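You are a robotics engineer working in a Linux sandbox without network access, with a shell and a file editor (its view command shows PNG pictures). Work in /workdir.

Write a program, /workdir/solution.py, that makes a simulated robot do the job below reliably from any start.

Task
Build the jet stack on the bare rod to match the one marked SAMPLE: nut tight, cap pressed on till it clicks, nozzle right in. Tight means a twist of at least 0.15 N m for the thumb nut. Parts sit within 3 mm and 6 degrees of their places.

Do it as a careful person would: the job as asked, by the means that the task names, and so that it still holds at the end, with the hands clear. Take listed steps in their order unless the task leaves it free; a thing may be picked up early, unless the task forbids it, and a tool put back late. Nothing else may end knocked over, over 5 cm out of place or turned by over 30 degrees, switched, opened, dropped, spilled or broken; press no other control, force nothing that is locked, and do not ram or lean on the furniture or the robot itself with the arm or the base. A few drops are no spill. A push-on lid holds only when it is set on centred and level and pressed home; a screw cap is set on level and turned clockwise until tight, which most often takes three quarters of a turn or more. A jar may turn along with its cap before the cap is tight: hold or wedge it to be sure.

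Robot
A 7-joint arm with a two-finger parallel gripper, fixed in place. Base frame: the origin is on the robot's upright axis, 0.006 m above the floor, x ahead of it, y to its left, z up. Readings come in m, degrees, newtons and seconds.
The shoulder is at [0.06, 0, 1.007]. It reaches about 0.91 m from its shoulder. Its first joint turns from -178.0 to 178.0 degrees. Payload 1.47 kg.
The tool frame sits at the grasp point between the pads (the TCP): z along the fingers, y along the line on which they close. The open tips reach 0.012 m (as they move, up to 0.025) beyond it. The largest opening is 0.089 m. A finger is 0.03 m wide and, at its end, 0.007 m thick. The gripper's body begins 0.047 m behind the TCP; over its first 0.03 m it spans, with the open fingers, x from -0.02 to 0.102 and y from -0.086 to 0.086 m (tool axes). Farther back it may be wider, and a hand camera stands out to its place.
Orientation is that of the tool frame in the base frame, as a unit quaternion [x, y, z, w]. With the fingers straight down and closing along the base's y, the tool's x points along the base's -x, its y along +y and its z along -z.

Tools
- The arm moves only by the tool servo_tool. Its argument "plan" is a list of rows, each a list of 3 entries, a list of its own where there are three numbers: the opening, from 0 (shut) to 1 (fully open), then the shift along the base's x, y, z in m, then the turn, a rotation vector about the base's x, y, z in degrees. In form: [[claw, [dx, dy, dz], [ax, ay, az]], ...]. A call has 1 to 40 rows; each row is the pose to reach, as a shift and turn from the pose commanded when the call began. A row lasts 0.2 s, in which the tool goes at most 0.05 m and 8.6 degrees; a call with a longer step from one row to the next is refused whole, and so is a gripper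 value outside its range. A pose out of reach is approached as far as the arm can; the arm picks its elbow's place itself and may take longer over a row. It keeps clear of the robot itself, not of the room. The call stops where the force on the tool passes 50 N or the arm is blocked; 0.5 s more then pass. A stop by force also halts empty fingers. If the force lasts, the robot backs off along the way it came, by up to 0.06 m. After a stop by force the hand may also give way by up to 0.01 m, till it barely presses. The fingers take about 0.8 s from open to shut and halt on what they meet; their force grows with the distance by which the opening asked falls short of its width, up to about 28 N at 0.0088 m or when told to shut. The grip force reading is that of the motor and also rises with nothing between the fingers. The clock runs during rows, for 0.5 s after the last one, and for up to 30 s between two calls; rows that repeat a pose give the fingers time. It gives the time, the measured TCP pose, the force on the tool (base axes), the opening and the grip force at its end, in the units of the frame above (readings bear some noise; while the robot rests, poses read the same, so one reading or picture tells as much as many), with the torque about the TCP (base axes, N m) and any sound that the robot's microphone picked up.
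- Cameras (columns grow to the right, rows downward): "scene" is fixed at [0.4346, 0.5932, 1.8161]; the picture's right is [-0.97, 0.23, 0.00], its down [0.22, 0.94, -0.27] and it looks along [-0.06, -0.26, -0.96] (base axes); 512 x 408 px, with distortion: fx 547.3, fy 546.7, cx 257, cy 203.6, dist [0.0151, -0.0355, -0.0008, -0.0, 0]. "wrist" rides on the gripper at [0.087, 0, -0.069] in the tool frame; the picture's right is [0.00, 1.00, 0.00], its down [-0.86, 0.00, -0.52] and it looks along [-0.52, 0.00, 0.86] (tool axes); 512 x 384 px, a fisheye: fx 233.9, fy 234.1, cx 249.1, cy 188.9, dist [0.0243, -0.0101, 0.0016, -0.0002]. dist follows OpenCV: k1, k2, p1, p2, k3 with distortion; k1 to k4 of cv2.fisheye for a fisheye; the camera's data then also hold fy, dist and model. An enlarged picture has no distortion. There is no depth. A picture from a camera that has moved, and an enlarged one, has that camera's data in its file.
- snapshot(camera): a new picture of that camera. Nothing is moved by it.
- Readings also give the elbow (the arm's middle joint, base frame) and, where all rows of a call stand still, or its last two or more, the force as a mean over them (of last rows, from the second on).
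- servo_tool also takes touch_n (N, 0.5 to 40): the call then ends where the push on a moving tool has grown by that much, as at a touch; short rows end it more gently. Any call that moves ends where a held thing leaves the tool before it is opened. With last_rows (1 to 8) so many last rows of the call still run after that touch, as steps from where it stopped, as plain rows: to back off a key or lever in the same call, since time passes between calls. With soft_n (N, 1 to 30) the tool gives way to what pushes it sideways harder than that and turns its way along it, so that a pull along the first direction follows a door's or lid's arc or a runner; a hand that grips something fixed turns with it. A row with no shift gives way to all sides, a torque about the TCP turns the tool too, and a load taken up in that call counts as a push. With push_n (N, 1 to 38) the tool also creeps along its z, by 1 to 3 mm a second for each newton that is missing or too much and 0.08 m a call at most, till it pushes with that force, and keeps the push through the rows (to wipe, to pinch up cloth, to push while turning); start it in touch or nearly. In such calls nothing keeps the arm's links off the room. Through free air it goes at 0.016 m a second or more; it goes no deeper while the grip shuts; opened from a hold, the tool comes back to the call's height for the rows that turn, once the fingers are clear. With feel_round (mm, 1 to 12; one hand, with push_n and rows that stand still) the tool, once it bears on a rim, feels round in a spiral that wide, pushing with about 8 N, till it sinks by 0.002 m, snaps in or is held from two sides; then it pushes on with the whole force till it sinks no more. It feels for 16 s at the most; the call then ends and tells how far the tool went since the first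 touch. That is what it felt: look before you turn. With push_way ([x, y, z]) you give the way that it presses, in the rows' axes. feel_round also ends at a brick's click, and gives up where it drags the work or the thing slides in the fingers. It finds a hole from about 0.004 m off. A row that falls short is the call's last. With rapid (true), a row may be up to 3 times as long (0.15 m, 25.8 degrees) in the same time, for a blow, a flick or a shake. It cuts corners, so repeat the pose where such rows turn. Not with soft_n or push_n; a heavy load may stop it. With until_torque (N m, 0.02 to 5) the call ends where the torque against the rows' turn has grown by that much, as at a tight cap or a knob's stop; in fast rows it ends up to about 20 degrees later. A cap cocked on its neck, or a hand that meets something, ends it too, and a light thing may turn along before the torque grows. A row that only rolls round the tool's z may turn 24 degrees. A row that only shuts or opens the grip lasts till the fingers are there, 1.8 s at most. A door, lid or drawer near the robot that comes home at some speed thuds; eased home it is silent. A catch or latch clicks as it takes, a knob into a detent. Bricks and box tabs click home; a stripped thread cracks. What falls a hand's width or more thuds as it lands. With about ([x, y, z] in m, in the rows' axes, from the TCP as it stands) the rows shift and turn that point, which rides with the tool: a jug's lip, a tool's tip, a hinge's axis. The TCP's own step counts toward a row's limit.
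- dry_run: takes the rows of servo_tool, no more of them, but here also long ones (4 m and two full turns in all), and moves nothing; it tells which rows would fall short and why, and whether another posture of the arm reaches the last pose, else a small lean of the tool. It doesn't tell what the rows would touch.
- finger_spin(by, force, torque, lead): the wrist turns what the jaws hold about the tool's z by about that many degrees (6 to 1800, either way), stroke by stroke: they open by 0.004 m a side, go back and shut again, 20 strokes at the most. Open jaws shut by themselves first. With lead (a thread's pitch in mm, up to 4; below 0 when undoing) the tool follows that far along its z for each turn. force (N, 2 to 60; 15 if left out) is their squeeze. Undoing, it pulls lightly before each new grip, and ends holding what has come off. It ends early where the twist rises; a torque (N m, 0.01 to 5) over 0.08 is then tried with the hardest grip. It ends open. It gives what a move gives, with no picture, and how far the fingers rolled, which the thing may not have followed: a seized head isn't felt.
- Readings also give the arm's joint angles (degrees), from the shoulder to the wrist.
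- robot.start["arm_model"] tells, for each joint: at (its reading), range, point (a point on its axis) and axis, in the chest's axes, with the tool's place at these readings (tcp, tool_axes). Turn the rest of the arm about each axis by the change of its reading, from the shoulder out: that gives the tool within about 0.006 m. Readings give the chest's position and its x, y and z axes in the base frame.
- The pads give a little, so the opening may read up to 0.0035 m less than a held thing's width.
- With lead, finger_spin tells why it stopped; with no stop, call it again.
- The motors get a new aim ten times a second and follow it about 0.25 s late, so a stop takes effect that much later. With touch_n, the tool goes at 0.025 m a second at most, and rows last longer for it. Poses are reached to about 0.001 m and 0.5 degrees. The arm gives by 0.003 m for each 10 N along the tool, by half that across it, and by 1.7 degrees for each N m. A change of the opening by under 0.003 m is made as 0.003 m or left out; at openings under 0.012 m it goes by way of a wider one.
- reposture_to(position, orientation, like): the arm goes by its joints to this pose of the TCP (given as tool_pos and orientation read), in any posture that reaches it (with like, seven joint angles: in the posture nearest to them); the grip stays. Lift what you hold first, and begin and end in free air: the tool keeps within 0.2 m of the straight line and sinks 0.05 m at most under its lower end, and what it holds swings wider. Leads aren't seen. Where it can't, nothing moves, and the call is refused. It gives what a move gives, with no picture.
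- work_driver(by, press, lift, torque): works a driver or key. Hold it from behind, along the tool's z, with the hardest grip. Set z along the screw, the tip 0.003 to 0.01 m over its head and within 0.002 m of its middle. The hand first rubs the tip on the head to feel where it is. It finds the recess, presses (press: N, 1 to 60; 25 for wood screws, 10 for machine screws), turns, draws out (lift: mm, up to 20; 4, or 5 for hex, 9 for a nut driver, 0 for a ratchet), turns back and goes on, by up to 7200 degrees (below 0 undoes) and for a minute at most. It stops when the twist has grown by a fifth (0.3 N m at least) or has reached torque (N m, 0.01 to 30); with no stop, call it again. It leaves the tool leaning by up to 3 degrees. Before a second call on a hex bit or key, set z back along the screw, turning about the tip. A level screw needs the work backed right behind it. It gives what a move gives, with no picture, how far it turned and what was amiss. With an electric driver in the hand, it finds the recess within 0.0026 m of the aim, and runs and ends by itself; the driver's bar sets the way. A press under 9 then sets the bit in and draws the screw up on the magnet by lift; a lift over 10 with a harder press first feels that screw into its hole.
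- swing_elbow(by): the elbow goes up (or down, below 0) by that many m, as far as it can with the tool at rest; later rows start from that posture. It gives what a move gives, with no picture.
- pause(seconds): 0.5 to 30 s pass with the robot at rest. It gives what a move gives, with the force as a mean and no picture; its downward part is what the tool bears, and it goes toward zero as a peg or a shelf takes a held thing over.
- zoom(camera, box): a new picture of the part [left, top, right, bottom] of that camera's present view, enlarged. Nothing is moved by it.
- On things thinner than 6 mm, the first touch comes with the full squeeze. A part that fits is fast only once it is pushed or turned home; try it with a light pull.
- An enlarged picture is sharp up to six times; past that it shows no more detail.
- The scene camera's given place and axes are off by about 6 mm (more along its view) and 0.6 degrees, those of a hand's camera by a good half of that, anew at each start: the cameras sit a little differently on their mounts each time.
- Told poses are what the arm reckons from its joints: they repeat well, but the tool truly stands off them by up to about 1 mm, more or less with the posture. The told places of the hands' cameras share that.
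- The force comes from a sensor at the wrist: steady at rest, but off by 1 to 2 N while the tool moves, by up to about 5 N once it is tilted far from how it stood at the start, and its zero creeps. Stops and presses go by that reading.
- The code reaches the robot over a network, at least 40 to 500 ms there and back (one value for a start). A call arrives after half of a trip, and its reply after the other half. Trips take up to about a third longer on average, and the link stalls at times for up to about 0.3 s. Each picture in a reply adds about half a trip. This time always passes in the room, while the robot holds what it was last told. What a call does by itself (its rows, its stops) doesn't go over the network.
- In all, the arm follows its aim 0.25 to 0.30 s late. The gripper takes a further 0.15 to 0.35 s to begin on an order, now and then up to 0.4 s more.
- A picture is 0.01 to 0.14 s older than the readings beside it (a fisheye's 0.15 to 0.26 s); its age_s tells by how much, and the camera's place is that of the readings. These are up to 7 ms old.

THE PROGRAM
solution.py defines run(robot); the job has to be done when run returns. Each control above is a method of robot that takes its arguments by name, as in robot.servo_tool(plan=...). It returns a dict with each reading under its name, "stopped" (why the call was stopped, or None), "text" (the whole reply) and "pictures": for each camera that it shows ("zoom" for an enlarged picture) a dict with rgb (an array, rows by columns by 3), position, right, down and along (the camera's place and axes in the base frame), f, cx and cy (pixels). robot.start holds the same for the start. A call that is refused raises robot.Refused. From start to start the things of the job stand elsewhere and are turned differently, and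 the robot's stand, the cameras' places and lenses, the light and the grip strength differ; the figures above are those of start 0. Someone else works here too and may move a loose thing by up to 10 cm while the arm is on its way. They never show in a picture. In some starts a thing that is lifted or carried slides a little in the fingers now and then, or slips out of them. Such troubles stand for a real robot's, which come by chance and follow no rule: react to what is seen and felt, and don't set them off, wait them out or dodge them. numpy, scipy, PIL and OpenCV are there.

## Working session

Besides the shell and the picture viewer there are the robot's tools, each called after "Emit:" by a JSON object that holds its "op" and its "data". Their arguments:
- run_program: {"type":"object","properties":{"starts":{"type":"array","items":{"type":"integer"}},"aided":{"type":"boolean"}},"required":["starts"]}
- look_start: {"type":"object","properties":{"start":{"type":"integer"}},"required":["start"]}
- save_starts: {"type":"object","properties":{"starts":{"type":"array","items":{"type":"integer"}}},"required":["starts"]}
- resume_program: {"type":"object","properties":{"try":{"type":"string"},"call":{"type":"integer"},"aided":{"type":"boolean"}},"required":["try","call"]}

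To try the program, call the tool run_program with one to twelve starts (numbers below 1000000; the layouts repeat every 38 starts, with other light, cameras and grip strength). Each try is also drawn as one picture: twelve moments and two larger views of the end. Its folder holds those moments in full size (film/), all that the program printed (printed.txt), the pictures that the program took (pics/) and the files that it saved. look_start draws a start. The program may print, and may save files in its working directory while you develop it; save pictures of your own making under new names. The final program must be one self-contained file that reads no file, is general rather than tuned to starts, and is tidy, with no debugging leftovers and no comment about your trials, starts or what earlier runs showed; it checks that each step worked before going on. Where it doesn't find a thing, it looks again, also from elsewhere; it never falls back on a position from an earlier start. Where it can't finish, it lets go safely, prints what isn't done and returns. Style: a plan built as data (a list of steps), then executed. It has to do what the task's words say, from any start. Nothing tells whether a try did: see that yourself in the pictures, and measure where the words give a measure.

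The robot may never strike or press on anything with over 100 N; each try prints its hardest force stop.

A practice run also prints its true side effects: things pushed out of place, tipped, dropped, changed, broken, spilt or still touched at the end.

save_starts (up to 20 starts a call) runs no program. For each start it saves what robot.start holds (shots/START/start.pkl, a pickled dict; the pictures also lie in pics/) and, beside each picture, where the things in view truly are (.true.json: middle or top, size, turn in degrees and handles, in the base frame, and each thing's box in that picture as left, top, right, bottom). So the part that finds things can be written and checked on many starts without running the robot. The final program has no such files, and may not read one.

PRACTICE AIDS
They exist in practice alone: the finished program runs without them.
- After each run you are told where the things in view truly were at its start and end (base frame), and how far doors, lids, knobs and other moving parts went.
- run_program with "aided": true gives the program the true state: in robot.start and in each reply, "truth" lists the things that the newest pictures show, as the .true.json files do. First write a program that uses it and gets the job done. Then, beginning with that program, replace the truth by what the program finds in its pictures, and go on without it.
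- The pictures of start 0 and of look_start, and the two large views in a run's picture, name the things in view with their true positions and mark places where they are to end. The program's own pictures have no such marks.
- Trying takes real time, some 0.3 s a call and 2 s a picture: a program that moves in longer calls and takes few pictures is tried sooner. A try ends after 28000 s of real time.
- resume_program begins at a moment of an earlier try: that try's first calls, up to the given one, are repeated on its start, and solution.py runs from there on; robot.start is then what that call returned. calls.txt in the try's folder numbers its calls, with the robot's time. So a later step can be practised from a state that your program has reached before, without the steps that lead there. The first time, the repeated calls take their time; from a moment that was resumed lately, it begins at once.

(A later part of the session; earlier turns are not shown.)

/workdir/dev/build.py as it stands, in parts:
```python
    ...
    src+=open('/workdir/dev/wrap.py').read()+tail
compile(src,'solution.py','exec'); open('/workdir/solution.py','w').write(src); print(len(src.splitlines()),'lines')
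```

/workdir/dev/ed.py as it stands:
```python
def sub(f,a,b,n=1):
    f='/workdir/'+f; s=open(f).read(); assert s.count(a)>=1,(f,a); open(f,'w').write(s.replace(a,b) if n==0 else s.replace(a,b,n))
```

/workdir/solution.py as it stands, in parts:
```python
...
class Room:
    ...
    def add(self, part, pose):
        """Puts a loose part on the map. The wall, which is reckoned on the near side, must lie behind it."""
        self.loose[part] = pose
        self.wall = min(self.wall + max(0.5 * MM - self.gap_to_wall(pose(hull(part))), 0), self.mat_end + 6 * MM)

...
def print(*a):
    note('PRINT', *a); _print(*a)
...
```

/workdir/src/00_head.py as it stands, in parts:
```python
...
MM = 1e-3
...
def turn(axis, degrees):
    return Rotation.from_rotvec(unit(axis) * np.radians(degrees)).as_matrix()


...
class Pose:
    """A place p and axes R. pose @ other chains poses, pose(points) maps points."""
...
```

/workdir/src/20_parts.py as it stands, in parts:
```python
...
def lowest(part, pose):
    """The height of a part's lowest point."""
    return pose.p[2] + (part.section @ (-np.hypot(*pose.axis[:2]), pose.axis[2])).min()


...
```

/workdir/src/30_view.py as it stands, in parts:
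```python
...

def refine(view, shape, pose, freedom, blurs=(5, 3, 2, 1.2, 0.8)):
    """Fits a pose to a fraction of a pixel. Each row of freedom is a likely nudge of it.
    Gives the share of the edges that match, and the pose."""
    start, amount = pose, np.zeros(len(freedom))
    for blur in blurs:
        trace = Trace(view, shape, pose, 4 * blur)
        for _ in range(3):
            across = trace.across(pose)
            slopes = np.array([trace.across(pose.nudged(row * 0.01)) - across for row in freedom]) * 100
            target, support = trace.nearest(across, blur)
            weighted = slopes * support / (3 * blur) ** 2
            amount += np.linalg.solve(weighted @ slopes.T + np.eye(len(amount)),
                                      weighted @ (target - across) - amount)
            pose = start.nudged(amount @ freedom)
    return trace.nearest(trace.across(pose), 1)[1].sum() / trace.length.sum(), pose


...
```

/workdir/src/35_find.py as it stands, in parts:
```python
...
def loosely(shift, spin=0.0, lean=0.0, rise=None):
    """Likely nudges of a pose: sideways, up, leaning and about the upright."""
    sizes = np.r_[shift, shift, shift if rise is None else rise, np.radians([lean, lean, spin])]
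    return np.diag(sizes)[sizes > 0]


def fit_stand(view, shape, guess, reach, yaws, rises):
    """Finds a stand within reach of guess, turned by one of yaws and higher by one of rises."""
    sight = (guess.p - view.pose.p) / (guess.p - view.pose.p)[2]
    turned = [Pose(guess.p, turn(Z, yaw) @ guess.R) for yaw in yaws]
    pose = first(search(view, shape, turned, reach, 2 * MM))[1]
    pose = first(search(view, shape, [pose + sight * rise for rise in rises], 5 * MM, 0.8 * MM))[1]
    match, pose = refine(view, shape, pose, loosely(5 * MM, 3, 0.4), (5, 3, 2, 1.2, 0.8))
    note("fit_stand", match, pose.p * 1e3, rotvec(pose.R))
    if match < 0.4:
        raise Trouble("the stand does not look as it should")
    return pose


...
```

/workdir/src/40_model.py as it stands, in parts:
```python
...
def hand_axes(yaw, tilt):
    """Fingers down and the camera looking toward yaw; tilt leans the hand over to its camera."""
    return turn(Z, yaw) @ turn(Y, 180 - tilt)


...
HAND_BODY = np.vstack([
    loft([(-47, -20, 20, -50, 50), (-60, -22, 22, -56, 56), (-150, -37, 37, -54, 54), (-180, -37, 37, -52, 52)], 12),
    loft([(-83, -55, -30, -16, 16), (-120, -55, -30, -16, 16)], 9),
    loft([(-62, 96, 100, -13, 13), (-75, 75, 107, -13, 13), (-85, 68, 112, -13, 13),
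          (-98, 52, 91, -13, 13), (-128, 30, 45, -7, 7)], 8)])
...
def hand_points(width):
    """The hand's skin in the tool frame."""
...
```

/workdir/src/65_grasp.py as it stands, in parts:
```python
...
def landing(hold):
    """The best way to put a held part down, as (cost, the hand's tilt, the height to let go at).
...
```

```bash
cd /workdir && cat src/60_look.py src/65_grasp.py
```

```text
# ---------------------------------------------------------------- looking

class Eyes:
    """Takes pictures with the hand camera."""

    def __init__(self, arm):
        self.arm = arm
        self.lens = View(arm.reading["pictures"]["wrist"])
        self.mount, self.count = arm.pose.inv @ self.lens.told, 1
        self.correction = Pose()

    def take(self, name, control, **arguments):
        self.arm.rest()
        reply = getattr(self.arm.robot, control)(camera="wrist", **arguments)
        view, width = View(reply["pictures"][name], self.correction), self.arm.width
        self.count += 1
        self.mount = self.mount.nudged(self.mount.twist_to(self.arm.read_pose().inv @ view.told) / self.count)
        view.tool = view.told @ self.mount.inv
        note("   track", self.arm.pose.twist_to(view.tool) * (1e3, 1e3, 1e3, 57.3, 57.3, 57.3))
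        self.arm.pose = view.tool
        margin = 0 if self.arm.is_gripping else 3 * MM
        view.screens.append(lambda points: behind_hand(view.tool, width, view.pose.p, points, margin))
        return view

    def wide(self):
        return self.take("wrist", "snapshot")

    def close(self, point, radius):
        """An enlarged picture of all that lies within radius of point."""
        camera = self.arm.pose @ self.mount @ self.correction
        disc = swing(Z, point - camera.p)[:, :2].T * radius
        pixels = self.lens.project(point + np.vstack([disc, -disc]), camera)
        half = int(np.clip(np.linalg.norm(pixels - pixels.mean(0), axis=1).max(), 42, self.lens.size.min() / 2))
        centre = np.clip(pixels.mean(0), half, self.lens.size - half).astype(int)
        return self.take("zoom", "zoom", box=np.r_[centre - half, centre + half].tolist())

    def viewpoint(self, point, yaw, tilt, elevation, distance):
        """The tool pose from which the camera looks toward yaw and down on point."""
        axes = hand_axes(yaw, tilt)
        return Pose(point - turn(Z, yaw) @ turn(Y, elevation) @ X * distance - axes @ self.mount.p, axes)


class Scout:
    """Finds out where everything is."""
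    USUAL_BENCH_HEIGHT = 0.75

    def __init__(self, robot):
        self.arm = Arm(robot)
        self.eyes = Eyes(self.arm)
        self.room, self.mapped = None, False
        self.handled = set()    # the parts that may no longer rest as they were laid out
        self.hint = None        # where the last of them was left
        self.phantoms = []      # places where a part was on the map but not found from near by
        self.matches = {}       # how well each part on the map matched its picture

    def look_at(self, point, yaw, tilt, elevation, distance, yaw_cost=1.0):
        """Brings the camera to about that viewpoint."""
        room, skin = self.room, hand_points(self.arm.opening)
        ways = [Way(abs(aside) / 60 * yaw_cost + lower / 20,
                    [self.eyes.viewpoint(point, yaw + aside, tilt + lower / 2, elevation - lower, distance)])
                for aside in range(-180, 180, 15) for lower in (0, 15, 30) if elevation - lower > 10]
        posts = room.posts()
        for way in self.arm.ranked(ways):
            if (room.hand_gap(way.poses[0](skin), posts) > 0.025 and room.arm_gaps(way.postures, posts).min() > 0.02
                    and self.arm.travel(room, way)):
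                return
        raise Trouble("the camera cannot get there")

    def find_stands(self):
        """Maps the stands and the wall from high up, turning the hand if they are not in view."""
        for by in (0, 30, -60, 90, -120):
            try:
                if by:
                    self.arm.glide(Pose(self.arm.pose.p, turn(Z, by) @ self.arm.pose.R))
                view = self.eyes.wide()
                stand, sample = spot_stands(view, self.USUAL_BENCH_HEIGHT)
                facing_robot = Pose(stand, turn(Z, heading(stand) - 90))
                stand = fit_stand(self.eyes.close(stand + Z * 0.08, 0.14), STAND, facing_robot, 0.04,
                                  range(-60, 61, 4), np.arange(-50, 51, 5) * MM)
                sample = view.lift(view.project(sample), stand.p)
                sample = fit_stand(self.eyes.close(sample + Z * 0.08, 0.14), assembly(PARTS), Pose(sample, stand.R),
                                   0.05, (0,), (0,))
                stand = upright(stand)
                sample = upright(Pose(view.lift(view.project(sample.p), stand.p), sample.R))
                self.room = Room(self.arm.chain, stand, sample, *bench_edges([view], stand))
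                return
            except Trouble as trouble:
                print(f"Looking again: {trouble}")
        raise Trouble("the stands were not found")

    def measure_stands(self):
        """Sights the bare stand from several sides, which also tells how the camera sits on its mount."""
        room, sightings = self.room, []
        centre = room.stand(Z * 0.085)
        for aside, tilt, elevation in ((-80, 30, 25), (-70, 0, 70), (-30, 15, 40), (30, 0, 55), (70, 0, 70), (80, 30, 25)):
            try:
                self.look_at(centre, heading(room.back) + aside, tilt, elevation, 0.27)
                view = self.eyes.close(centre, 0.115)
                sightings.append((view, fit_stand(view, STAND, room.stand, 0.025, (0,), np.arange(-20, 21, 2) * MM)))
            except Trouble as trouble:
                print(f"One sighting is left out: {trouble}")
        if len(sightings) < 4:
            raise Trouble("the stand was not seen from enough sides")
        stand, correction, unexplained = calibrate(sightings, STAND)
        note("calib", stand.p * 1e3, heading(stand.R[:, 0]), correction.p * 1e3, rotvec(correction.R), unexplained)
        if unexplained > 1.5:
            raise Trouble("the sightings of the stand disagree")
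        self.eyes.correction = correction
        room.stand, room.sample = stand, stand @ room.stand.inv @ room.sample
        note("room", (room.stand.inv @ room.sample).p * 1e3, rotvec((room.stand.inv @ room.sample).R), room.front, room.wall)

    def look(self, point, radius, without=()):
        """An enlarged picture that knows what the things on the map hide, except for those in without."""
        room, view = self.room, self.eyes.close(point, radius)
        posts = room.posts((STAND, *without))
        view.screens.append(lambda points: behind_posts(posts, view.pose.p, points, 0))
        if STAND not in without:
            view.screen(assembly([part for part in room.built if part not in without]), room.stand)
        return view

    def recognise(self, view, place):
        """What is at place, as (match, pose, part). The less likely a guess is, the better it has to match."""
        loose = [part for part in PARTS if part not in self.room.built]
        fallen = [part for part in loose if part in self.handled]
        guesses = [(0.0, [(part, lean) for part in loose for lean in part.leans[:None if part in fallen else 1]]),
                   (0.06, [(part, lean) for part in fallen for lean in range(8, 180, 11)]),
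                   (0.08, [(part, lean) for part in loose if fallen and part not in fallen for lean in part.leans[1:]])]
        best = (0.0, None, None)
        for doubt, choices in guesses:
            match, pose, part = identify(view, place, choices)
            best = max(best, (match - doubt, pose, part), key=lambda fit: fit[0])
            if best[0] > 0.7:
                break
        return best

    def scan(self, spot, reach):
        """Puts the parts round spot on the map."""
        room = self.room
        for place in blobs(self.eyes.wide(), room, spot, reach):
            if room.gap_to_posts(place[None] + Z * 0.011, room.posts()) < 4 * MM:
                continue
            view = self.look(place + Z * 0.012, 0.055)
            match, pose, part = self.recognise(view, place)
            match -= 0.04 * sum(apart(place, phantom) < 0.03 for phantom in self.phantoms)
            note("scan", room.stand.inv(place) * 1e3, part and part.name, match, pose and angle(pose.axis, Z))
            if match > 0.55 and (part not in room.loose or match > self.matches[part] - 0.05):
                room.add(part, room.settle(part, pose, view.pose.p))
                self.matches[part] = match

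    def survey(self, wanted, aside=0):
        """Looks over the bench, from more and more places, till the wanted parts are on the map.
        The camera faces the wall, or so many degrees aside."""
        room = self.room
        spots = [(x, -0.02, 0) for x in (0, 0.3, -0.3)]
        spots += [(x, y, 0) for y in (0.11, -0.13) for x in (-0.09, 0.09, -0.26, 0.27, -0.44, 0.45)]
        for spot in [self.hint] * (self.hint is not None) + list(room.stand(spots)):
            if all(part in room.loose for part in wanted):
                return
            try:
                self.look_at(spot, heading(room.back) + aside, 0, 72, 0.39, yaw_cost=1 if aside else 0.3)
                self.scan(spot, 0.27)
            except Trouble as trouble:
                print(f"One view of the bench is left out: {trouble}")

    def find_on_stand(self, part):
        """A part's pose if it is on the rod or in the port."""
        seat = self.room.stand @ seat_of(part)
        for aside in (20, 60) if part is NOZZLE else (40, -40):
            self.look_at(middle(part, seat), heading(self.room.back) + aside, 15, 45, 0.24)
            view = self.look(middle(part, seat) + seat.axis * 0.01, part.size + 0.03, without=(part,))
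            match, pose = fit_seated(view, part, seat, np.arange(0, 31, 6) * MM)
            note("on stand", part.name, match, seat.inv(pose.p) * 1e3, angle(pose.axis, seat.axis))
            if match > 0.5:
                return pose
        return None

    def locate(self, part):
        """Makes sure that a part is on the map, and all the others too if the map is out of date."""
        room = self.room
        if not self.mapped:
            room.loose.clear()
        if part in self.handled and part not in room.loose and apart(self.hint, room.stand.p) < 0.1:
            pose = self.find_on_stand(part)
            if pose:
                room.loose[part], self.matches[part] = pose, 0.55
        self.survey([other for other in PARTS if other is part or not (self.mapped or other in room.built)])
        self.mapped = True
        for aside in (70, -70):
            self.survey([part], aside)
        if part not in room.loose:
            raise Lost(f"the {part.name} is not to be seen")


# ---------------------------------------------------------------- choosing a grasp

PAD = 15 * MM           # half the width of a finger
SQUEEZE = 9 * MM        # how much less than a part's width the jaws are told to open
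PLAY = 8 * MM           # how much more than its width they open to take it or let it go
LEAST_GAP = 0.2 * MM    # the room round the hand below which it does not even feel its way


@dataclass
class Hold:
    """A part between the fingers."""
    part: Part
    pose: Pose          # in the tool frame
    width: float
    tilt: float         # of the hand as it takes the part
    square: bool        # whether the pads bear on its sides; any other hold only serves to move it
    cost: float

    @property
    def askew(self):
        """Whether this is the nozzle with an edge on top, where the sample has a flat."""
        return self.part is NOZZLE and 8 < heading(self.pose.inv.axis) % 60 < 52

    def tilt_for(self, lean):
        """The hand's tilt at which the part leans by so much, away from the camera."""
        return (heading(self.pose.axis[::-2]) - lean) % 360 - 180


def pinch_lines(part, axis):
    """Where the pads can bear on a resting part, as lines (from, to, the width there, the lowest the tips may go)."""
    if not np.isclose(axis[1], 0):
        face = X * min(part.section[part.section[:, 1] == end, 0].max() for end in (0, part.height))
        width = np.abs(axis[:2]) @ (2 * part.radius, part.height)
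        return [(Z * part.height / 2 - face, Z * part.height / 2 + face, width, 0)]
    return [(Z * start, Z * end, 2 * radius, start * upper)
            for upper, (start, end, radius) in enumerate(part.bands[:2 if axis[2] == 1 else 1])]


def pinches(part, axes, tilt):
    """The holds that a hand with that tilt, looking along x, can get on a part that rests with those axes."""
    pose, hand = resting(part, 0 * Z, axes), hand_axes(0, tilt)
    for start, end, width, floor in pinch_lines(part, pose.axis):
        line = pose(np.linspace(start, end, 24))
        aim, tip = line[line[:, 2] > line[:, 2].max() - 16 * MM].mean(0), finger_reach(width - 2 * MM)
        for aside in np.linspace(-11, 11, 13) * MM:
            corner = aim[2] - aside * hand[2, 0] - PAD * abs(hand[2, 0])
            deepest = (corner - floor - 1.2 * MM) / -hand[2, 2]
            for depth in {min(deepest, 8 * MM), min(deepest, 3 * MM)}:
                tool = Pose(aim - hand @ (aside, 0, tip - depth), hand)
                x, _, z = tool.inv(line).T
                covered = ((np.abs(x) < PAD - MM) & (z < tip)).mean() * np.linalg.norm(end - start)
                if covered > 1.4 * MM:
                    cost = (8 * MM / covered + 0.4 * (aside / PAD) ** 2 - depth / 0.03 + abs(tilt) / 60
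                            + 0.5 * (tilt < 0) + 2 * (floor > 0) + 12 * abs(pose.axis[0] * pose.axis[1]))
                    yield Hold(part, tool.inv @ pose, width, tilt, np.isclose(pose.axis[1], 0), cost)


def seat_poses(hold):
    """The tool poses, in the stand's frame, that have a held part on its seat."""
    spins = [-heading(hold.pose.inv.axis)] if hold.part is NOZZLE else range(0, 360, 10)
    return [seat_of(hold.part) @ Pose(R=turn(Z, spin)) @ hold.pose.inv for spin in spins]


def suits(room, hold, leeway=0.0):
    """Whether a part that is held so can be brought all the way to its seat, in sight of the camera."""
    if not hold.square or not -12 < hold.tilt_for(-90 if hold.part is NOZZLE else 0) < 48:
        return False
    tool, posts = seat_poses(hold)[0] + seat_of(hold.part).axis * leeway, room.stand_posts(Pose(), room.built)
    return (min(room.gap_to_posts(tool(HAND_BODY), posts), tool(HAND_BODY)[:, 2].min()) > 7 * MM - leeway
            and room.gap_to_posts(tool(hand_points(hold.width)), posts) > 0.2 * MM)


def landing(hold):
    """The best way to put a held part down, as (cost, the hand's tilt, the height to let go at).
    A part that cannot be stood up in one go is set on its lower edge, or laid on its side."""
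    if not hold.square:
        return 5, hold.tilt, 0
    part, skin, ways = hold.part, hand_points(hold.width), [(np.inf, 0, 0)]
    steady, on_edge = part.leans, 84 if part.kind == "skirt" else 0.7 * heading((part.height / 2, part.radius))
    leans = [(lean, abs(lean) / 12) for lean in range(-84, 85, 6) if abs(lean) <= on_edge and 0 in steady]
    leans += [(side * lean, ((lean - steady[0]) / 40) ** 2) for lean in steady for side in (-1, 1)]
    leans += [(lean + 180, cost) for lean, cost in leans if part.kind == "tube"]
    for lean, cost in leans:
        tilt = hold.tilt_for(lean)
        if -80 < tilt < 46:
            tool = Pose(R=hand_axes(0, tilt))
            hand = min(tool(skin)[:, 2].min() - 0.5 * MM, tool(HAND_BODY)[:, 2].min() - 7 * MM)
            drop = max(lowest(part, tool @ hold.pose) - hand, 0)
            if drop <= 6 * MM * (lean % 90 == 0):
                ways.append((cost + drop / (3 * MM) + (tilt / 70) ** 2, tilt, drop))
    return min(ways)


def swivel(hold, tool, steps):
    """Tool poses that lower a skirt from its edge onto its base. It swivels between the fingers as they go upright."""
    pose, part = tool @ hold.pose, hold.part
    hinge, lean, tilt = unit(np.cross(pose.axis, Z)), angle(pose.axis, Z), angle(tool.axis, -Z)
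    if part.kind != "skirt" or not 33 < lean < 90:
        return []
    edge, pinch = pose.p + np.cross(pose.axis, hinge) * part.radius, pose(Z * part.bands[0, :2].mean())
    return [Pose(edge + turn(hinge, share * (lean - 20)) @ (pinch - edge), turn(hinge, -share * tilt)) @ (tool + -pinch)
            for share in np.linspace(0, 1, steps)]


def useful_holds(room, part, axes):
    """Holds that suit the part's seat, and dearer ones that only serve to put it down in a better way."""
    for tilt in (0, 8, 16, 20, 23, 29, 33, 36, 39, 42, -8, -16, -25, -35, -45, -52, -59, -66):
        holds = list(pinches(part, axes, tilt))
        for hold in holds:
            hold.cost += 0 if suits(room, hold) else 10 + landing(hold)[0]
        for rank, hold in enumerate(cheapest(holds)):
            hold.cost += 3 * bool(rank)
            yield hold


def roomy(arm, room, ways, skin, without=()):
    """Those of ways that leave room for the hand and that the arm can follow, the best first."""
    def crowding(gap):
        return 12 * MM / gap - 0.3 + 16 * (gap < 5 * MM) if gap > LEAST_GAP else np.inf

    posts = room.posts(without)
    for way in ways:
        for pose in way.poses[::-1]:
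            if way.gap > LEAST_GAP:
                way.gap = min(way.gap, room.hand_gap(pose(skin), posts), pose(HAND_BODY)[:, 2].min() - room.level)
    ways = arm.ranked([way for way in ways if way.gap > LEAST_GAP])
    for way in ways:
        way.cost += crowding(min(way.gap, room.arm_gaps(way.postures, posts).min()))
    return cheapest(ways)


def plan_grasps(arm, room, part):
    """Ways from above a part down to a grasp, the best first."""
    pose, ways = room.loose[part], []
    lean, on_rod = angle(pose.axis, Z), apart(pose.p, room.stand.p) < part.radius
    if abs(lean - 90) > 70:
        choices = [(hold, range(0, 360, 5)) for hold in useful_holds(room, part, turn(Y, 180 * (lean > 90)))]
    else:
        pose = Pose(pose.p, turn(Z, heading(pose.axis)) @ turn(Y, lean))
        yaws = [0, 180, 90, 270, *(heading(pose.axis) - heading(room.back) + np.arange(0, 360, 30))]
        choices = [(hold, [0]) for yaw in (yaws if abs(lean - 90) < 10 else yaws[:2])
                   for hold in useful_holds(room, part, turn(Z, yaw) @ turn(Y, lean))]
    lift = Z * (room.level + ROD_TOP + 0.016 - lowest(part, pose) if on_rod else TALLEST + 0.016)
    for hold, spins in sorted(choices, key=lambda choice: choice[0].cost):
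        if (ways and ways[0].cost < hold.cost) or (on_rod and not suits(room, hold)):
            break
        skin = hand_points(hold.width + PLAY)
        tools = [pose @ Pose(R=turn(Z, spin)) @ hold.pose.inv for spin in spins]
        new = [Way(hold.cost, [tool + lift, tool], hold) for tool in tools if tool(skin)[:, 2].min() > room.level]
        ways = cheapest(ways + roomy(arm, room, new, skin, (part, STAND) if on_rod else (part,)))
    return ways


def confinement(room, spot, posts):
    """How hard it is for the hand to get at a part at spot."""
    y, gaps = room.stand.inv(spot)[1], apart(posts[:, :3], spot) - posts[:, 3]
    rooms = np.r_[(room.wall - y) / 3, (y - room.front) / 2, gaps.min(), gaps[posts[:, 2] > room.level + 0.1].min() / 4]
    return (0.03 / np.maximum(rooms, 2 * MM)).sum() + ((apart(spot, room.chain.shoulder) - 0.52) / 0.15) ** 2


def plan_landings(arm, room, hold):
    """Ways to put a held part down at an open spot, the best first."""
    cost, tilt, drop = landing(hold)
    if not np.isfinite(cost):
        return []
    posts, ways, up = room.posts(), [], Z * (TALLEST + 0.016)
    spots = ground(room.stand, (-0.4, 0.45), (room.front + 0.07, room.wall - 0.1), 0.03).reshape(-1, 3)
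    costs = np.array([confinement(room, spot, posts) + apart(spot, arm.pose.p) / 0.2 for spot in spots])
    for index, yaw in product(costs.argsort()[:25], range(0, 360, 20)):
        spot = spots[index]
        pose = resting(hold.part, spot + Z * drop, hand_axes(yaw, tilt) @ hold.pose.R)
        tools = swivel(hold, pose @ hold.pose.inv, 3) or [pose @ hold.pose.inv]
        handy = room.stand.R[:, 0] if hold.part is NOZZLE else flat(spot - room.chain.shoulder)
        askew = angle(pose.axis, handy) * (abs(pose.axis[2]) < 0.1)
        ways.append(Way(costs[index] + askew / 60, [tools[0] + up, *tools, tools[-1] + up]))
    return roomy(arm, room, ways, np.vstack([hand_points(hold.width + PLAY), hold.pose(hull(hold.part))]))
```

```bash
cd /workdir && cat src/70_job.py src/90_run.py dev/wrap.py
```

```text
# ---------------------------------------------------------------- handling the parts

class Handler(Scout):
    """Picks parts up and puts them down."""

    def __init__(self, robot):
        super().__init__(robot)
        self.held = None

    def begin(self, ways, opening, aim):
        """Goes to where the first of ways begins that the arm can get to."""
        load = self.held.pose(hull(self.held.part)) if self.held else np.empty((0, 3))
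        for way in ways[:12]:
            self.arm.opening = opening + (way.hold.width if way.hold else 0)
            if self.arm.travel(self.room, way, load):
                note("begin", aim, way.cost, way.gap, angle(way.poses[1].axis, -Z))
                return way
        raise Trouble(f"the hand cannot {aim}")

    @contextmanager
    def way_back(self):
        """On any trouble, the hand first returns to where it is now."""
        arm, start = self.arm, self.arm.pose
        try:
            yield
        except Trouble:
            while True:
                self.notice_loss()
                with suppress(Slipped):
                    arm.glide(start, 0.04)
                    break
            raise

    def notice_loss(self):
        """Opens the fingers again if they have lost their part."""
        self.arm.rest()
        if self.held and self.arm.width < self.held.width - 6 * MM and not self.arm.is_gripping:
            self.let_go()

    def let_go(self):
        self.hint = flat(self.arm.pose(self.held.pose.p)) + Z * self.room.level
        self.arm.set_opening(max(self.held.width, self.arm.width) + PLAY)
        self.held = None

    def pick(self, part):
        arm, room = self.arm, self.room
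        way = self.begin(plan_grasps(arm, room, part), PLAY, f"get at the {part.name}")
        was = room.loose.pop(part)
        view = self.look(middle(part, was), part.size + 0.018)
        match, pose = fit_resting(view, part, [was], 0.015)
        note("pick", part.name, match, (pose.p - was.p) * 1e3, "lean", angle(was.axis, Z))
        if match < 0.42 or apart(pose.p, was.p) > 5 * MM:
            self.phantoms.append(middle(part, was))
            raise Trouble(f"the {part.name} is not where it was")
        pose.p[2], over = was.p[2], arm.pose.p[2]
        with self.way_back():
            arm.lower(pose @ was.inv @ way.poses[1], slow=4 * MM)
            arm.set_opening((way.hold.width if way.hold.square else min(2 * part.radius, part.height)) - SQUEEZE)
            self.held = way.hold
            self.handled.add(part)
            arm.glide(arm.pose + Z * (over - arm.pose.p[2]), 0.06)
        self.check_hold()

    def check_hold(self):
        """Finds out how the part sits in the fingers now."""
        arm, part = self.arm, self.held.part
        self.notice_loss()
        if not self.held:
            raise Slipped(f"the {part.name} is not in the fingers")
        if not self.held.square:
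            return
        view = self.eyes.close(middle(part, arm.pose @ self.held.pose), part.size + 0.012)
        match, pose = fit_held(view, part, view.tool @ self.held.pose)
        pose = view.tool.inv @ pose
        note("held", part.name, match, "shift", (pose.p - self.held.pose.p) * 1e3, "turn", rotvec(pose.R @ self.held.pose.R.T), "w", arm.width * 1e3)
        if match < 0.38:
            raise Trouble(f"the {part.name} does not sit well in the fingers")
        self.held.pose = pose

    def put_down(self):
        arm, part = self.arm, self.held.part
        way = self.begin(plan_landings(arm, self.room, self.held), arm.opening, f"put the {part.name} down")
        with self.way_back():
            arm.feed(way.poses[1] + Z * -2 * MM, Z, slow=8 * MM)
            lowering = swivel(self.held, arm.pose, 36)
            if lowering:
                arm.work("servo_tool", plan=arm.rows(lowering[:1] * 4 + lowering), push_n=6, push_way=[0, 0, -1])
            self.let_go()
        arm.glide(way.poses[-1], 0.06)

    def fetch(self, part):
        """Gets a part into the fingers in a way that suits its seat, shifting or righting it first if need be."""
        for tries in range(7):
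            self.locate(part)
            self.pick(part)
            if suits(self.room, self.held, leeway=2.5 * MM) and (tries > 3 or not self.held.askew):
                return
            self.put_down()
        raise Trouble(f"no good hold was had on the {part.name}")

    def recover(self):
        """After a trouble: frees the hand and forgets where the loose parts were, as they may have moved."""
        self.notice_loss()
        if self.held:
            self.put_down()
        self.mapped = False


class Fitter(Handler):
    """Builds the stack."""
    TIGHT = 0.18        # N m, with a margin over the 0.15 that is asked
    TWIST = 0.22        # N m, at which the tightening ends
    SEARCH = [0 * X] + [turn(Z, a) @ X * r * MM for r, angles in ((1, (0, 180, 60, 240, 120, 300)), (1.9, range(0, 360, 45)))
                        for a in angles]

    def sight_stand(self):
        """Where the stand is as seen from here, so that the errors of the camera's place cancel."""
        room, held = self.room, self.held
        view = self.look(room.stand(Z * 0.05), 0.06, without=(STAND,))
        if held:
            view.screen(held.part.shape, view.tool @ held.pose)
        match, stand = refine(view, assembly(room.built), room.stand, loosely(1 * MM, 0.3, 0, 0.5 * MM))
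        note("stand", match, (stand.p - room.stand.p) * 1e3)
        return stand if match > 0.35 and np.linalg.norm(stand.p - room.stand.p) < 3 * MM else room.stand

    def bring_to_stand(self):
        """Carries the held part over the rod, or in front of the port."""
        arm, room, part = self.arm, self.room, self.held.part
        seats = [room.stand @ seat for seat in seat_poses(self.held)]
        out = room.stand.R[:, 0] * 0.027 if part is NOZZLE else Z * (ROD_TOP + 0.016 - part.seat)
        ways = [Way(0, [seat + out + Z * 0.04 * (part is NOZZLE), seat + out, seat, seat + seat.axis * -0.06])
                for seat in seats]
        way = self.begin(roomy(arm, room, ways, hand_points(self.held.width + PLAY), (STAND,)), arm.opening,
                         "get to the stand")
        if part is NOZZLE:
            arm.glide(way.poses[1], 0.025, touch_n=3)

    def short_of(self, seat):
        return (seat.inv @ self.arm.pose @ self.held.pose).p[2]

    def offer(self, seat, aim):
        """Feeds the held part toward its seat, off its middle by aim, until it bears on something.
        Tells how far it is then from where it can get without force."""
        arm, part = self.arm, self.held.part
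        past_rod_tip = [ROD_TOP - 0.013 - part.seat] * (part.kind == "skirt")
        for stop in (*past_rod_tip, min(part.proud - 3 * MM, -2 * MM)):
            carried = arm.pose @ self.held.pose
            tool = Pose(seat(aim + Z * stop), swing(carried.axis, seat.axis) @ carried.R) @ self.held.pose.inv
            slow = 0.036 if part in (RING, NUT) else 0.018
            if self.short_of(seat) > stop + MM and arm.feed(tool, seat.axis, slow, touch=7):
                break
        if self.short_of(seat) > part.proud + 2.5 * MM:
            self.check_hold()
        note("offer", part.name, aim * 1e3, (seat.inv @ arm.read_pose() @ self.held.pose).p * 1e3)
        return self.short_of(seat) - part.proud

    def work_home(self, seat):
        """Feeds the held part to its seat, feeling for the way on wherever it catches."""
        aim = 0 * X
        left = self.offer(seat, aim)
        while left > 2.5 * MM:
            for shift in self.SEARCH:
                self.arm.glide(self.arm.pose + seat.axis * 2.5 * MM, 0.02)
                now = self.offer(seat, aim + shift)
                if now < max(left - 3 * MM, 2.5 * MM):
                    aim, left = aim + shift, now
                    break
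            else:
                raise Trouble(f"the {self.held.part.name} catches on its way")

    def check_seat(self, part, proud, within):
        """Makes sure by eye that a part sits straight, and no farther out than it should."""
        seat = self.room.stand @ seat_of(part)
        view = self.look(middle(part, seat), part.size + 0.02, without=(part,))
        match, pose = fit_seated(view, part, seat, (0, 6 * MM))
        note("seated", part.name, match, seat.inv(pose.p) * 1e3, angle(pose.axis, seat.axis))
        if match < 0.4 or not is_seated(pose, seat, proud + within):
            pose = self.find_on_stand(part)
            if not pose or not is_seated(pose, seat, proud + within):
                raise Trouble(f"the {part.name} is not on its seat")

    def put_on(self, part):
        arm, room = self.arm, self.room
        self.locate(part)
        if is_seated(room.loose[part], room.stand @ seat_of(part), part.proud + 2 * MM):
            del room.loose[part]
        else:
            self.fetch(part)
            self.bring_to_stand()
            arm.heard.clear()
            with self.way_back():
                seat = self.sight_stand() @ seat_of(part)
                self.check_hold()
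                if not suits(room, self.held, leeway=3.5 * MM):
                    raise Trouble(f"the {part.name} has shifted in the fingers")
                self.work_home(seat)
                arm.ease_off(seat.axis)
                self.let_go()
            arm.glide(arm.pose + arm.pose.axis * -0.06, 0.06)
            self.check_seat(part, part.proud, 2 * MM)
        room.built.append(part)

    def hover(self, height, opening, aim):
        """Brings the upright hand over the rod. Gives the pose that has the fingertips at height."""
        reach = Z * (height + finger_reach(opening))
        tools = [Pose(self.room.stand(reach), hand_axes(yaw, 0)) for yaw in range(0, 360, 15)]
        ways = [Way(0, [tool + Z * 0.04, tool]) for tool in tools]
        way = self.begin(roomy(self.arm, self.room, ways, hand_points(opening), (STAND,)), opening, aim)
        return Pose(self.sight_stand()(reach), way.poses[1].R)

    def tighten_nut(self):
        arm = self.arm
        nut = self.find_on_stand(NUT)
        if not nut:
            raise Trouble("the thumb nut is not seen on the rod")
        tool = self.hover(nut.p[2] - self.room.level + 5 * MM, 2 * NUT.radius + PLAY, "get at the thumb nut")
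        with self.way_back():
            arm.lower(tool, slow=0.01)
            for _ in range(5):
                stopped = arm.work("finger_spin", by=1800, force=15, torque=self.TWIST, lead=1.0) or ""
                arm.opening = arm.width
                if stopped:
                    break
        arm.glide(arm.pose + Z * 0.06, 0.06)
        self.check_seat(NUT, 0, 1.5 * MM)
        twists = [self.TWIST] * ("torque asked for" in stopped) + re.findall(r"([\d.]+) N m", stopped)
        if not any(float(twist) >= self.TIGHT for twist in twists):
            raise Trouble(f"the thumb nut has not taken the full twist ({stopped})")

    def press(self, tool, out, is_home):
        """Presses with the shut fingers against the direction out, harder and harder till is_home()."""
        arm = self.arm
        if not arm.feed(tool + out * -6 * MM, out, slow=0.018):
            raise Trouble("there is nothing to press")
        for force in (8, 16, 24, 32, 38, 38):
            stopped = arm.work("servo_tool", plan=arm.rows([arm.pose] * 6), push_n=force, push_way=(-out).tolist())
            note("press", force, (arm.pose.p - tool.p) @ out * 1e3)
            if stopped or is_home():
                break
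        home, unsprung = is_home(), arm.pose + out * (0.015 + force * 0.8 * MM)
        arm.work("servo_tool", plan=arm.rows(arm.line(unsprung, 0.02)))
        return home

    def press_cap(self):
        tool = self.hover(CAP.seat + CAP.height, 0, "get over the cold cap")
        with self.way_back():
            if not self.press(tool, Z, lambda: self.arm.heard):
                raise Trouble("the cold cap has not clicked")
        self.arm.glide(tool + Z * 0.045, 0.06)
        self.check_seat(CAP, 0, 2 * MM)

    def press_nozzle(self):
        arm, room = self.arm, self.room
        out = room.stand.R[:, 0]
        tail = (room.stand @ seat_of(NOZZLE))(Z * NOZZLE.height)
        tool = Pose(tail + out * PAD + Z * (finger_reach(0) - 11 * MM), hand_axes(heading(-out), 0))
        ways = [Way(0, [tool + (out * 0.02 + Z * 0.04), tool + out * 0.02, tool])]
        way = self.begin(roomy(arm, room, ways, hand_points(0), (STAND,)), 0, "get behind the ejector nozzle")
        with self.way_back():
            if arm.glide(way.poses[1], 0.025, touch_n=3):
                arm.fail("the hand met something")
            if not self.press(tool, out, lambda: (arm.pose.p - tool.p) @ out < 1.2 * MM):
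                raise Trouble("the ejector nozzle does not go right in")
        arm.glide(way.poses[0], 0.06)
        self.check_seat(NOZZLE, 0, 2 * MM)

    def stand_clear(self):
        self.look_at(self.room.stand(Z * 0.09), heading(self.room.back) + 45, 15, 45, 0.33)


# ---------------------------------------------------------------- the plan

@dataclass
class Step:
    aim: str
    action: callable
    arguments: tuple = ()
    attempts: int = 3


def placing(part):
    return Step(f"put the {part.name} in its place", Fitter.put_on, (part,), attempts=12)


PLAN = [
    Step("find the bare stand and the sample", Fitter.find_stands),
    Step("measure the stand", Fitter.measure_stands),
    *map(placing, STACK),
    placing(NUT),
    Step("tighten the thumb nut", Fitter.tighten_nut),
    placing(CAP),
    Step("press the cold cap on till it clicks", Fitter.press_cap),
    placing(NOZZLE),
    Step("push the ejector nozzle right in", Fitter.press_nozzle),
    Step("take the hand clear", Fitter.stand_clear),
]


def carry_out(fitter, step):
    """Tells whether the step worked within its attempts."""
    for _ in range(step.attempts):
        try:
            note(mark(fitter, step))
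            step.action(fitter, *step.arguments)
            return True
        except Trouble as trouble:
            print(f"Could not {step.aim}: {trouble}")
            if isinstance(trouble, Lost):
                break
        for _ in range(3):
            with suppress(Trouble):
                fitter.recover()
                break
    return False


def run(robot):
    fitter = Fitter(robot)
    for number, step in enumerate(PLAN):
        if not carry_out(fitter, step):
            print("Not done: " + "; ".join(step.aim for step in PLAN[number:]))
            if fitter.room:
                with suppress(Trouble):
                    fitter.stand_clear()
            return
    print("The stack is built: nut tight, cap clicked on, nozzle right in.")


# ---- development wrapper
import pickle as _pickle, time as _time, traceback as _tb
np.set_printoptions(precision=2, suppress=True, linewidth=200)
_LOG = []
_STATE = {}
def note(*a):
    if not a or (len(a) == 1 and isinstance(a[0], str) and not a[0]): return
    _LOG.append(' '.join(str(round(float(x), 4) if isinstance(x, (float, np.floating)) else x) for x in a))
_print = print
def print(*a):
    note('PRINT', *a); _print(*a)
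class _Tap:
    def __init__(s, r):
        s._r = r; s.start = r.start; s.Refused = r.Refused; s.rec = [('start', {}, s._strip(r.start))]; s.truth = r.start.get('truth')
    def _strip(s, d):
        d = dict(d); d['pictures'] = {k: {a: b for a, b in v.items() if a != 'rgb'} for k, v in (d.get('pictures') or {}).items()}; return d
    def __getattr__(s, name):
        f = getattr(s._r, name)
        def g(**k):
            try: r = f(**k)
            except s.Refused as e:
                s.rec.append((name, k, str(e))); note(f'#{len(s.rec)-1}', name, 'REFUSED', e); raise
            s.rec.append((name, k, s._strip(r)))
            o = {a: b for a, b in k.items() if a not in ('plan', 'camera', 'like', 'position', 'orientation')}
            if 'plan' in k: o['rows'] = len(k['plan']); o['d'] = (np.array(k['plan'][-1][1]) * 1e3).round(1).tolist()
            if name in ('zoom', 'snapshot', 'dry_run'): note(f'  #{len(s.rec)-1}', name, o)
            else: note(f'  #{len(s.rec)-1}', name, o, 't', r['t'], 'p', (np.array(r['tool_pos']) * 1e3).round(1), 'F', np.array(r['wrist_force']), 'M', np.array(r['moment']), 'w', round(r['width'] * 1e3, 1), r['finger_force'], 'J', np.round(r['joint angles']).astype(int), {a: b for a, b in r.items() if a not in _KNOWN and not a.startswith('stopped') and a != 'mean force'} or '', ('STOP ' + r['stopped'].split('; the commanded')[0].replace('the force on the tool changed by as much as was asked','TOUCH')[:200]) if r['stopped'] else '')
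            return r
        return g
_KNOWN = ('stopped', 'text', 't', 'tool_pos', 'orientation', 'wrist_force', 'moment', 'width', 'finger_force', 'joint angles', 'elbow', 'chest position', 'chest axes', 'pictures', 'arm_model', 'truth', "joints allow a turn about the tool's z of")
def mark(f, tag):
    r = f.room; P = lambda p: p and (p.p, p.R)
    if not r: return ''
    call = len(f.arm.robot.rec) - 1 + (_RESUME['call'] if _RESUME else 0); step = None
    if not isinstance(tag, str): step = PLAN.index(tag) + _OFFSET[0]; note('STEP', tag.aim); tag = str(call)
    _STATE[tag] = dict(call=call, step=step, stand=P(r.stand), sample=P(r.sample), front=r.front, wall=r.wall, loose={p.name: P(v) for p, v in r.loose.items()}, built=[p.name for p in r.built],
        corr=P(f.eyes.correction), mount=P(f.eyes.mount), held=f.held and (f.held.part.name, P(f.held.pose), f.held.width), opening=f.arm.opening, pose=P(f.arm.pose), start=f.arm.robot.rec[0][2] if not _RESUME else _RESUME['start'],
        mapped=f.mapped, handled=[p.name for p in f.handled], hint=f.hint, heard=list(f.arm.heard))
    note('MARK', tag, call); return ''
_OFFSET = [0]
def restore(robot):
    d = _RESUME; N = {p.name: p for p in PARTS}; P = lambda p: p and Pose(*p)
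    robot.start = dict(d['start'], **{k: v for k, v in robot.start.items() if k not in ('pictures', 'arm_model')}); robot.start['pictures']['wrist']['rgb'] = np.zeros((384, 512, 3))
    f = _Fitter(robot); del robot.start['pictures']['wrist']['rgb']; f.room = r = Room(f.arm.chain, P(d['stand']), P(d['sample']), d['front'], d['wall'])
    f.arm.call('pause', seconds=0.5)
    r.loose = {N[k]: P(v) for k, v in d['loose'].items()}; r.built = [N[k] for k in d['built']]
    f.eyes.correction, f.eyes.mount, f.eyes.count = P(d['corr']), P(d['mount']), 30
    f.held, f.arm.opening, f.arm.pose = d['held'] and Hold(N[d['held'][0]], P(d['held'][1]), d['held'][2], 0, True, 0), d['opening'], P(d['pose'])
    f.mapped, f.handled, f.hint, f.arm.heard = d.get('mapped', True), {N[k] for k in d.get('handled', ())}, d.get('hint'), d.get('heard', [])
    f.matches = {p: .7 for p in PARTS}
    note("calib", r.stand.p * 1e3, heading(r.stand.R[:, 0]), f.eyes.correction.p * 1e3, rotvec(f.eyes.correction.R), 0); note("room ", r.front, r.wall)
    return f
_Fitter = Fitter
if _RESUME and _RESUME.get('step') is not None:
    Fitter = restore; _OFFSET[0] = _RESUME['step']; del PLAN[:_RESUME['step']]
_run = run
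def run(robot):
    tap = _Tap(robot); t0 = _time.process_time()
    try: _run(tap)
    except Exception: print(_tb.format_exc()[-500:])
    finally:
        note('cpu', _time.process_time() - t0)
        open('log.txt', 'w').write('\n'.join(_LOG) + '\n'); _pickle.dump(tap.rec, open('rec.pkl', 'wb')); _pickle.dump(_STATE, open('state.pkl', 'wb'))
```

```bash
cd /workdir && cp -r src old/src_031 && python dev/build.py final && awk 'length>120 {print FILENAME": "FNR": "length": "$0}' solution.py; python -m pyflakes solution.py 2>&1 | head; python -m pycodestyle --max-line-length=120 solution.py 2>&1 | head; python - <<'E'
import ast,collections,re
src=open('/workdir/solution.py').read(); t=ast.parse(src)
names=collections.Counter(re.findall(r'[A-Za-z_]\w*',re.sub(r'""".*?"""|#.*?\n','\n',src,flags=re.S)))
defs=set()
for n in ast.walk(t):
    if isinstance(n,(ast.FunctionDef,ast.ClassDef)): defs.add(n.name)
    if isinstance(n,ast.Name) and isinstance(n.ctx,ast.Store): defs.add(n.id)
    if isinstance(n,ast.Attribute) and isinstance(n.ctx,ast.Store): defs.add(n.attr)
    if isinstance(n,ast.alias): defs.add(n.asname or n.name)
    if isinstance(n,ast.arg): defs.add(n.arg)
print('once:',[d for d in defs if names[d]<2])
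for f in ast.walk(t):
    if isinstance(f,ast.FunctionDef):
        st={n.id for n in ast.walk(f) if isinstance(n,ast.Name) and isinstance(n.ctx,ast.Store)}|{a.arg for a in f.args.args}
        ld={n.id for n in ast.walk(f) if isinstance(n,ast.Name) and isinstance(n.ctx,ast.Load)}
        u=st-ld-{'_','self'}
        if u: print(f.name,u)
E
grep -n "note\|mark(" solution.py; cat dev/end.py; cat dev/slips.py
```

```text
1801 lines
solution.py: 1211: 123:         for aside, tilt, elevation in ((-80, 30, 25), (-70, 0, 70), (-30, 15, 40), (30, 0, 55), (70, 0, 70), (80, 30, 25)):
solution.py: 1593: 125:     SEARCH = [0 * X] + [turn(Z, a) @ X * r * MM for r, angles in ((1, (0, 180, 60, 240, 120, 300)), (1.9, range(0, 360, 45)))
python3.13: No module named pyflakes
python3.13: No module named pycodestyle
once: ['__call__', '__matmul__', '__post_init__', '__add__']
"""end.py RUNGLOB : last truth of aided runs"""
import pickle,glob,sys,numpy as np
for d in sorted(glob.glob(f'/workdir/runs/{sys.argv[1]}')):
    try: rec=pickle.load(open(d+'/rec.pkl','rb'))
    except Exception: continue
    T={}
    for r in rec:
        if isinstance(r[2],dict):
            for t in r[2].get('truth') or []: T[t['name']]=t
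    if len(sys.argv)>2:
        for k,t in T.items(): print(k,{a:b for a,b in t.items() if a!='name'})
    c=lambda n:np.array(T[n]['centre'])*1e3
    b=c('splash ring')[2]-35; ax=c('thumb nut')
    print(d.split('/')[-1],*['%.1f'%(c(n)[2]-b) for n in ('widest chimney','widest skirt','wide chimney','wide skirt','narrow chimney','narrow skirt','narrowest chimney','narrowest skirt','thumb nut','cold cap','ejector nozzle')],'noz %.1f'%np.hypot(*(c('ejector nozzle')-ax)[:2]),T['ejector nozzle'].get('tilt'))
exec(open('/workdir/dev/geo.py').read())
for d in sorted(glob.glob('/workdir/runs/'+sys.argv[1])):
    try: r=Rec(d[14:])
    except Exception as e: continue
    part=None
    for l in r.log:
        m=re.match('STEP put the (.*) in its',l)
        if m: part=m[1]
        m=re.match(r'  #(\d+) .*left the tool',l) or re.match(r'DROP (\d+)',l)
        if m:
            i=int(m[1]); a=r.rec[i][2]; T=None
            for j in range(i,min(i+5,len(r.rec))):
                if isinstance(r.rec[j][2],dict): T=([t for t in r.rec[j][2].get('truth') or [] if t['name']==part] or [T])[0]
            print(d[14:],i,'%-18s'%part,(a['stopped'] or '')[11:17],'of',len(r.rec[i][1].get('plan',[])),'tool',(r.stand.inv(a['tool_pos'])*1e3).round(),'->',T and (r.stand.inv(T['centre'])*1e3).round(),T and T['tilt'])
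```

```bash
cd /workdir && cat > /tmp/e.py <<'E'
exec(open('/workdir/dev/ed.py').read())
sub('60_look','''        for aside, tilt, elevation in ((-80, 30, 25), (-70, 0, 70), (-30, 15, 40), (30, 0, 55), (70, 0, 70), (80, 30, 25)):
''','''        sides = (-80, 30, 25), (-70, 0, 70), (-30, 15, 40), (30, 0, 55), (70, 0, 70), (80, 30, 25)
        for aside, tilt, elevation in sides:
''')
sub('70_job','''    SEARCH = [0 * X] + [turn(Z, a) @ X * r * MM for r, angles in ((1, (0, 180, 60, 240, 120, 300)), (1.9, range(0, 360, 45)))
                        for a in angles]
''','''    SEARCH = [0 * X, *(turn(Z, a) @ X * MM for a in (0, 180, 60, 240, 120, 300)),
              *(turn(Z, a) @ X * 1.9 * MM for a in range(0, 360, 45))]
''')
sub('35_find','''loosely(5 * MM, 3, 0.4), (5, 3, 2, 1.2, 0.8))''','''loosely(5 * MM, 3, 0.4))''')
sub('30_view','''def refine(view, shape, pose, freedom, blurs=(5, 3, 2, 1.2, 0.8)):''','''def refine(view, shape, pose, freedom):''')
sub('30_view','''    for blur in blurs:''','''    for blur in (5, 3, 2, 1.2, 0.8):''')
sub('65_grasp','''    A part that cannot be stood up in one go is set on its lower edge, or laid on its side."""
    if not hold.square:
        return 5, hold.tilt, 0
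    part, skin, ways = hold.part, hand_points(hold.width), [(np.inf, 0, 0)]
''','''    A part that cannot be stood up in one go is set on its lower edge, or laid on its side.
    The last resort is to put it down as it was taken."""
    def drop_at(tilt):
        tool = Pose(R=hand_axes(0, tilt))
        hand = min(tool(hand_points(hold.width))[:, 2].min() - 0.5 * MM, tool(HAND_BODY)[:, 2].min() - 7 * MM)
        return max(lowest(hold.part, tool @ hold.pose) - hand, 0)

    if not hold.square:
        return 5, hold.tilt, 0
    part, ways = hold.part, [(np.inf, hold.tilt, drop_at(hold.tilt))]
''')
sub('65_grasp','''            tool = Pose(R=hand_axes(0, tilt))
            hand = min(tool(skin)[:, 2].min() - 0.5 * MM, tool(HAND_BODY)[:, 2].min() - 7 * MM)
            drop = max(lowest(part, tool @ hold.pose) - hand, 0)
''','''            drop = drop_at(tilt)
''')
sub('65_grasp','''    cost, tilt, drop = landing(hold)
    if not np.isfinite(cost):
        return []
''','''    _, tilt, drop = landing(hold)
''')
E
cat dev/ed.py; grep -n "refine(" src/*; python /tmp/e.py && python dev/build.py
```

```text
def sub(f,a,b,n=1):
    f='/workdir/'+f; s=open(f).read(); assert s.count(a)>=1,(f,a); open(f,'w').write(s.replace(a,b) if n==0 else s.replace(a,b,n))
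src/30_view.py:164:def refine(view, shape, pose, freedom, blurs=(5, 3, 2, 1.2, 0.8)):
src/35_find.py:61:    match, pose = refine(view, shape, pose, loosely(5 * MM, 3, 0.4), (5, 3, 2, 1.2, 0.8))
src/35_find.py:113:            fits.append(refine(view, part.shape, pose, freedom))
src/70_job.py:124:        match, stand = refine(view, assembly(room.built), room.stand, loosely(1 * MM, 0.3, 0, 0.5 * MM))Traceback (most recent call last):
  File "/tmp/e.py", line 2, in <module>
    sub('60_look','''        for aside, tilt, elevation in ((-80, 30, 25), (-70, 0, 70), (-30, 15, 40), (30, 0, 55), (70, 0, 70), (80, 30, 25)):
    ~~~^^^^^^^^^^^^^^^^^^^^^^^^^^^^^^^^^^^^^^^^^^^^^^^^^^^^^^^^^^^^^^^^^^^^^^^^^^^^^^^^^^^^^^^^^^^^^^^^^^^^^^^^^^^^^^^^^^^^^^^^^^^^^^^^^^^^^^^^^
    ''','''        sides = (-80, 30, 25), (-70, 0, 70), (-30, 15, 40), (30, 0, 55), (70, 0, 70), (80, 30, 25)
    ^^^^^^^^^^^^^^^^^^^^^^^^^^^^^^^^^^^^^^^^^^^^^^^^^^^^^^^^^^^^^^^^^^^^^^^^^^^^^^^^^^^^^^^^^^^^^^^^^^^^^^^^^
            for aside, tilt, elevation in sides:
            ^^^^^^^^^^^^^^^^^^^^^^^^^^^^^^^^^^^^
    ''')
    ^^^^
  File "<string>", line 2, in sub
FileNotFoundError: [Errno 2] No such file or directory: '/workdir/60_look'
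```

```bash
cd /workdir && sed -i -E "s/^sub\('([0-9a-z_]+)'/sub('src\/\1.py'/" /tmp/e.py && python /tmp/e.py && python dev/build.py
```

```text
1888 lines
```

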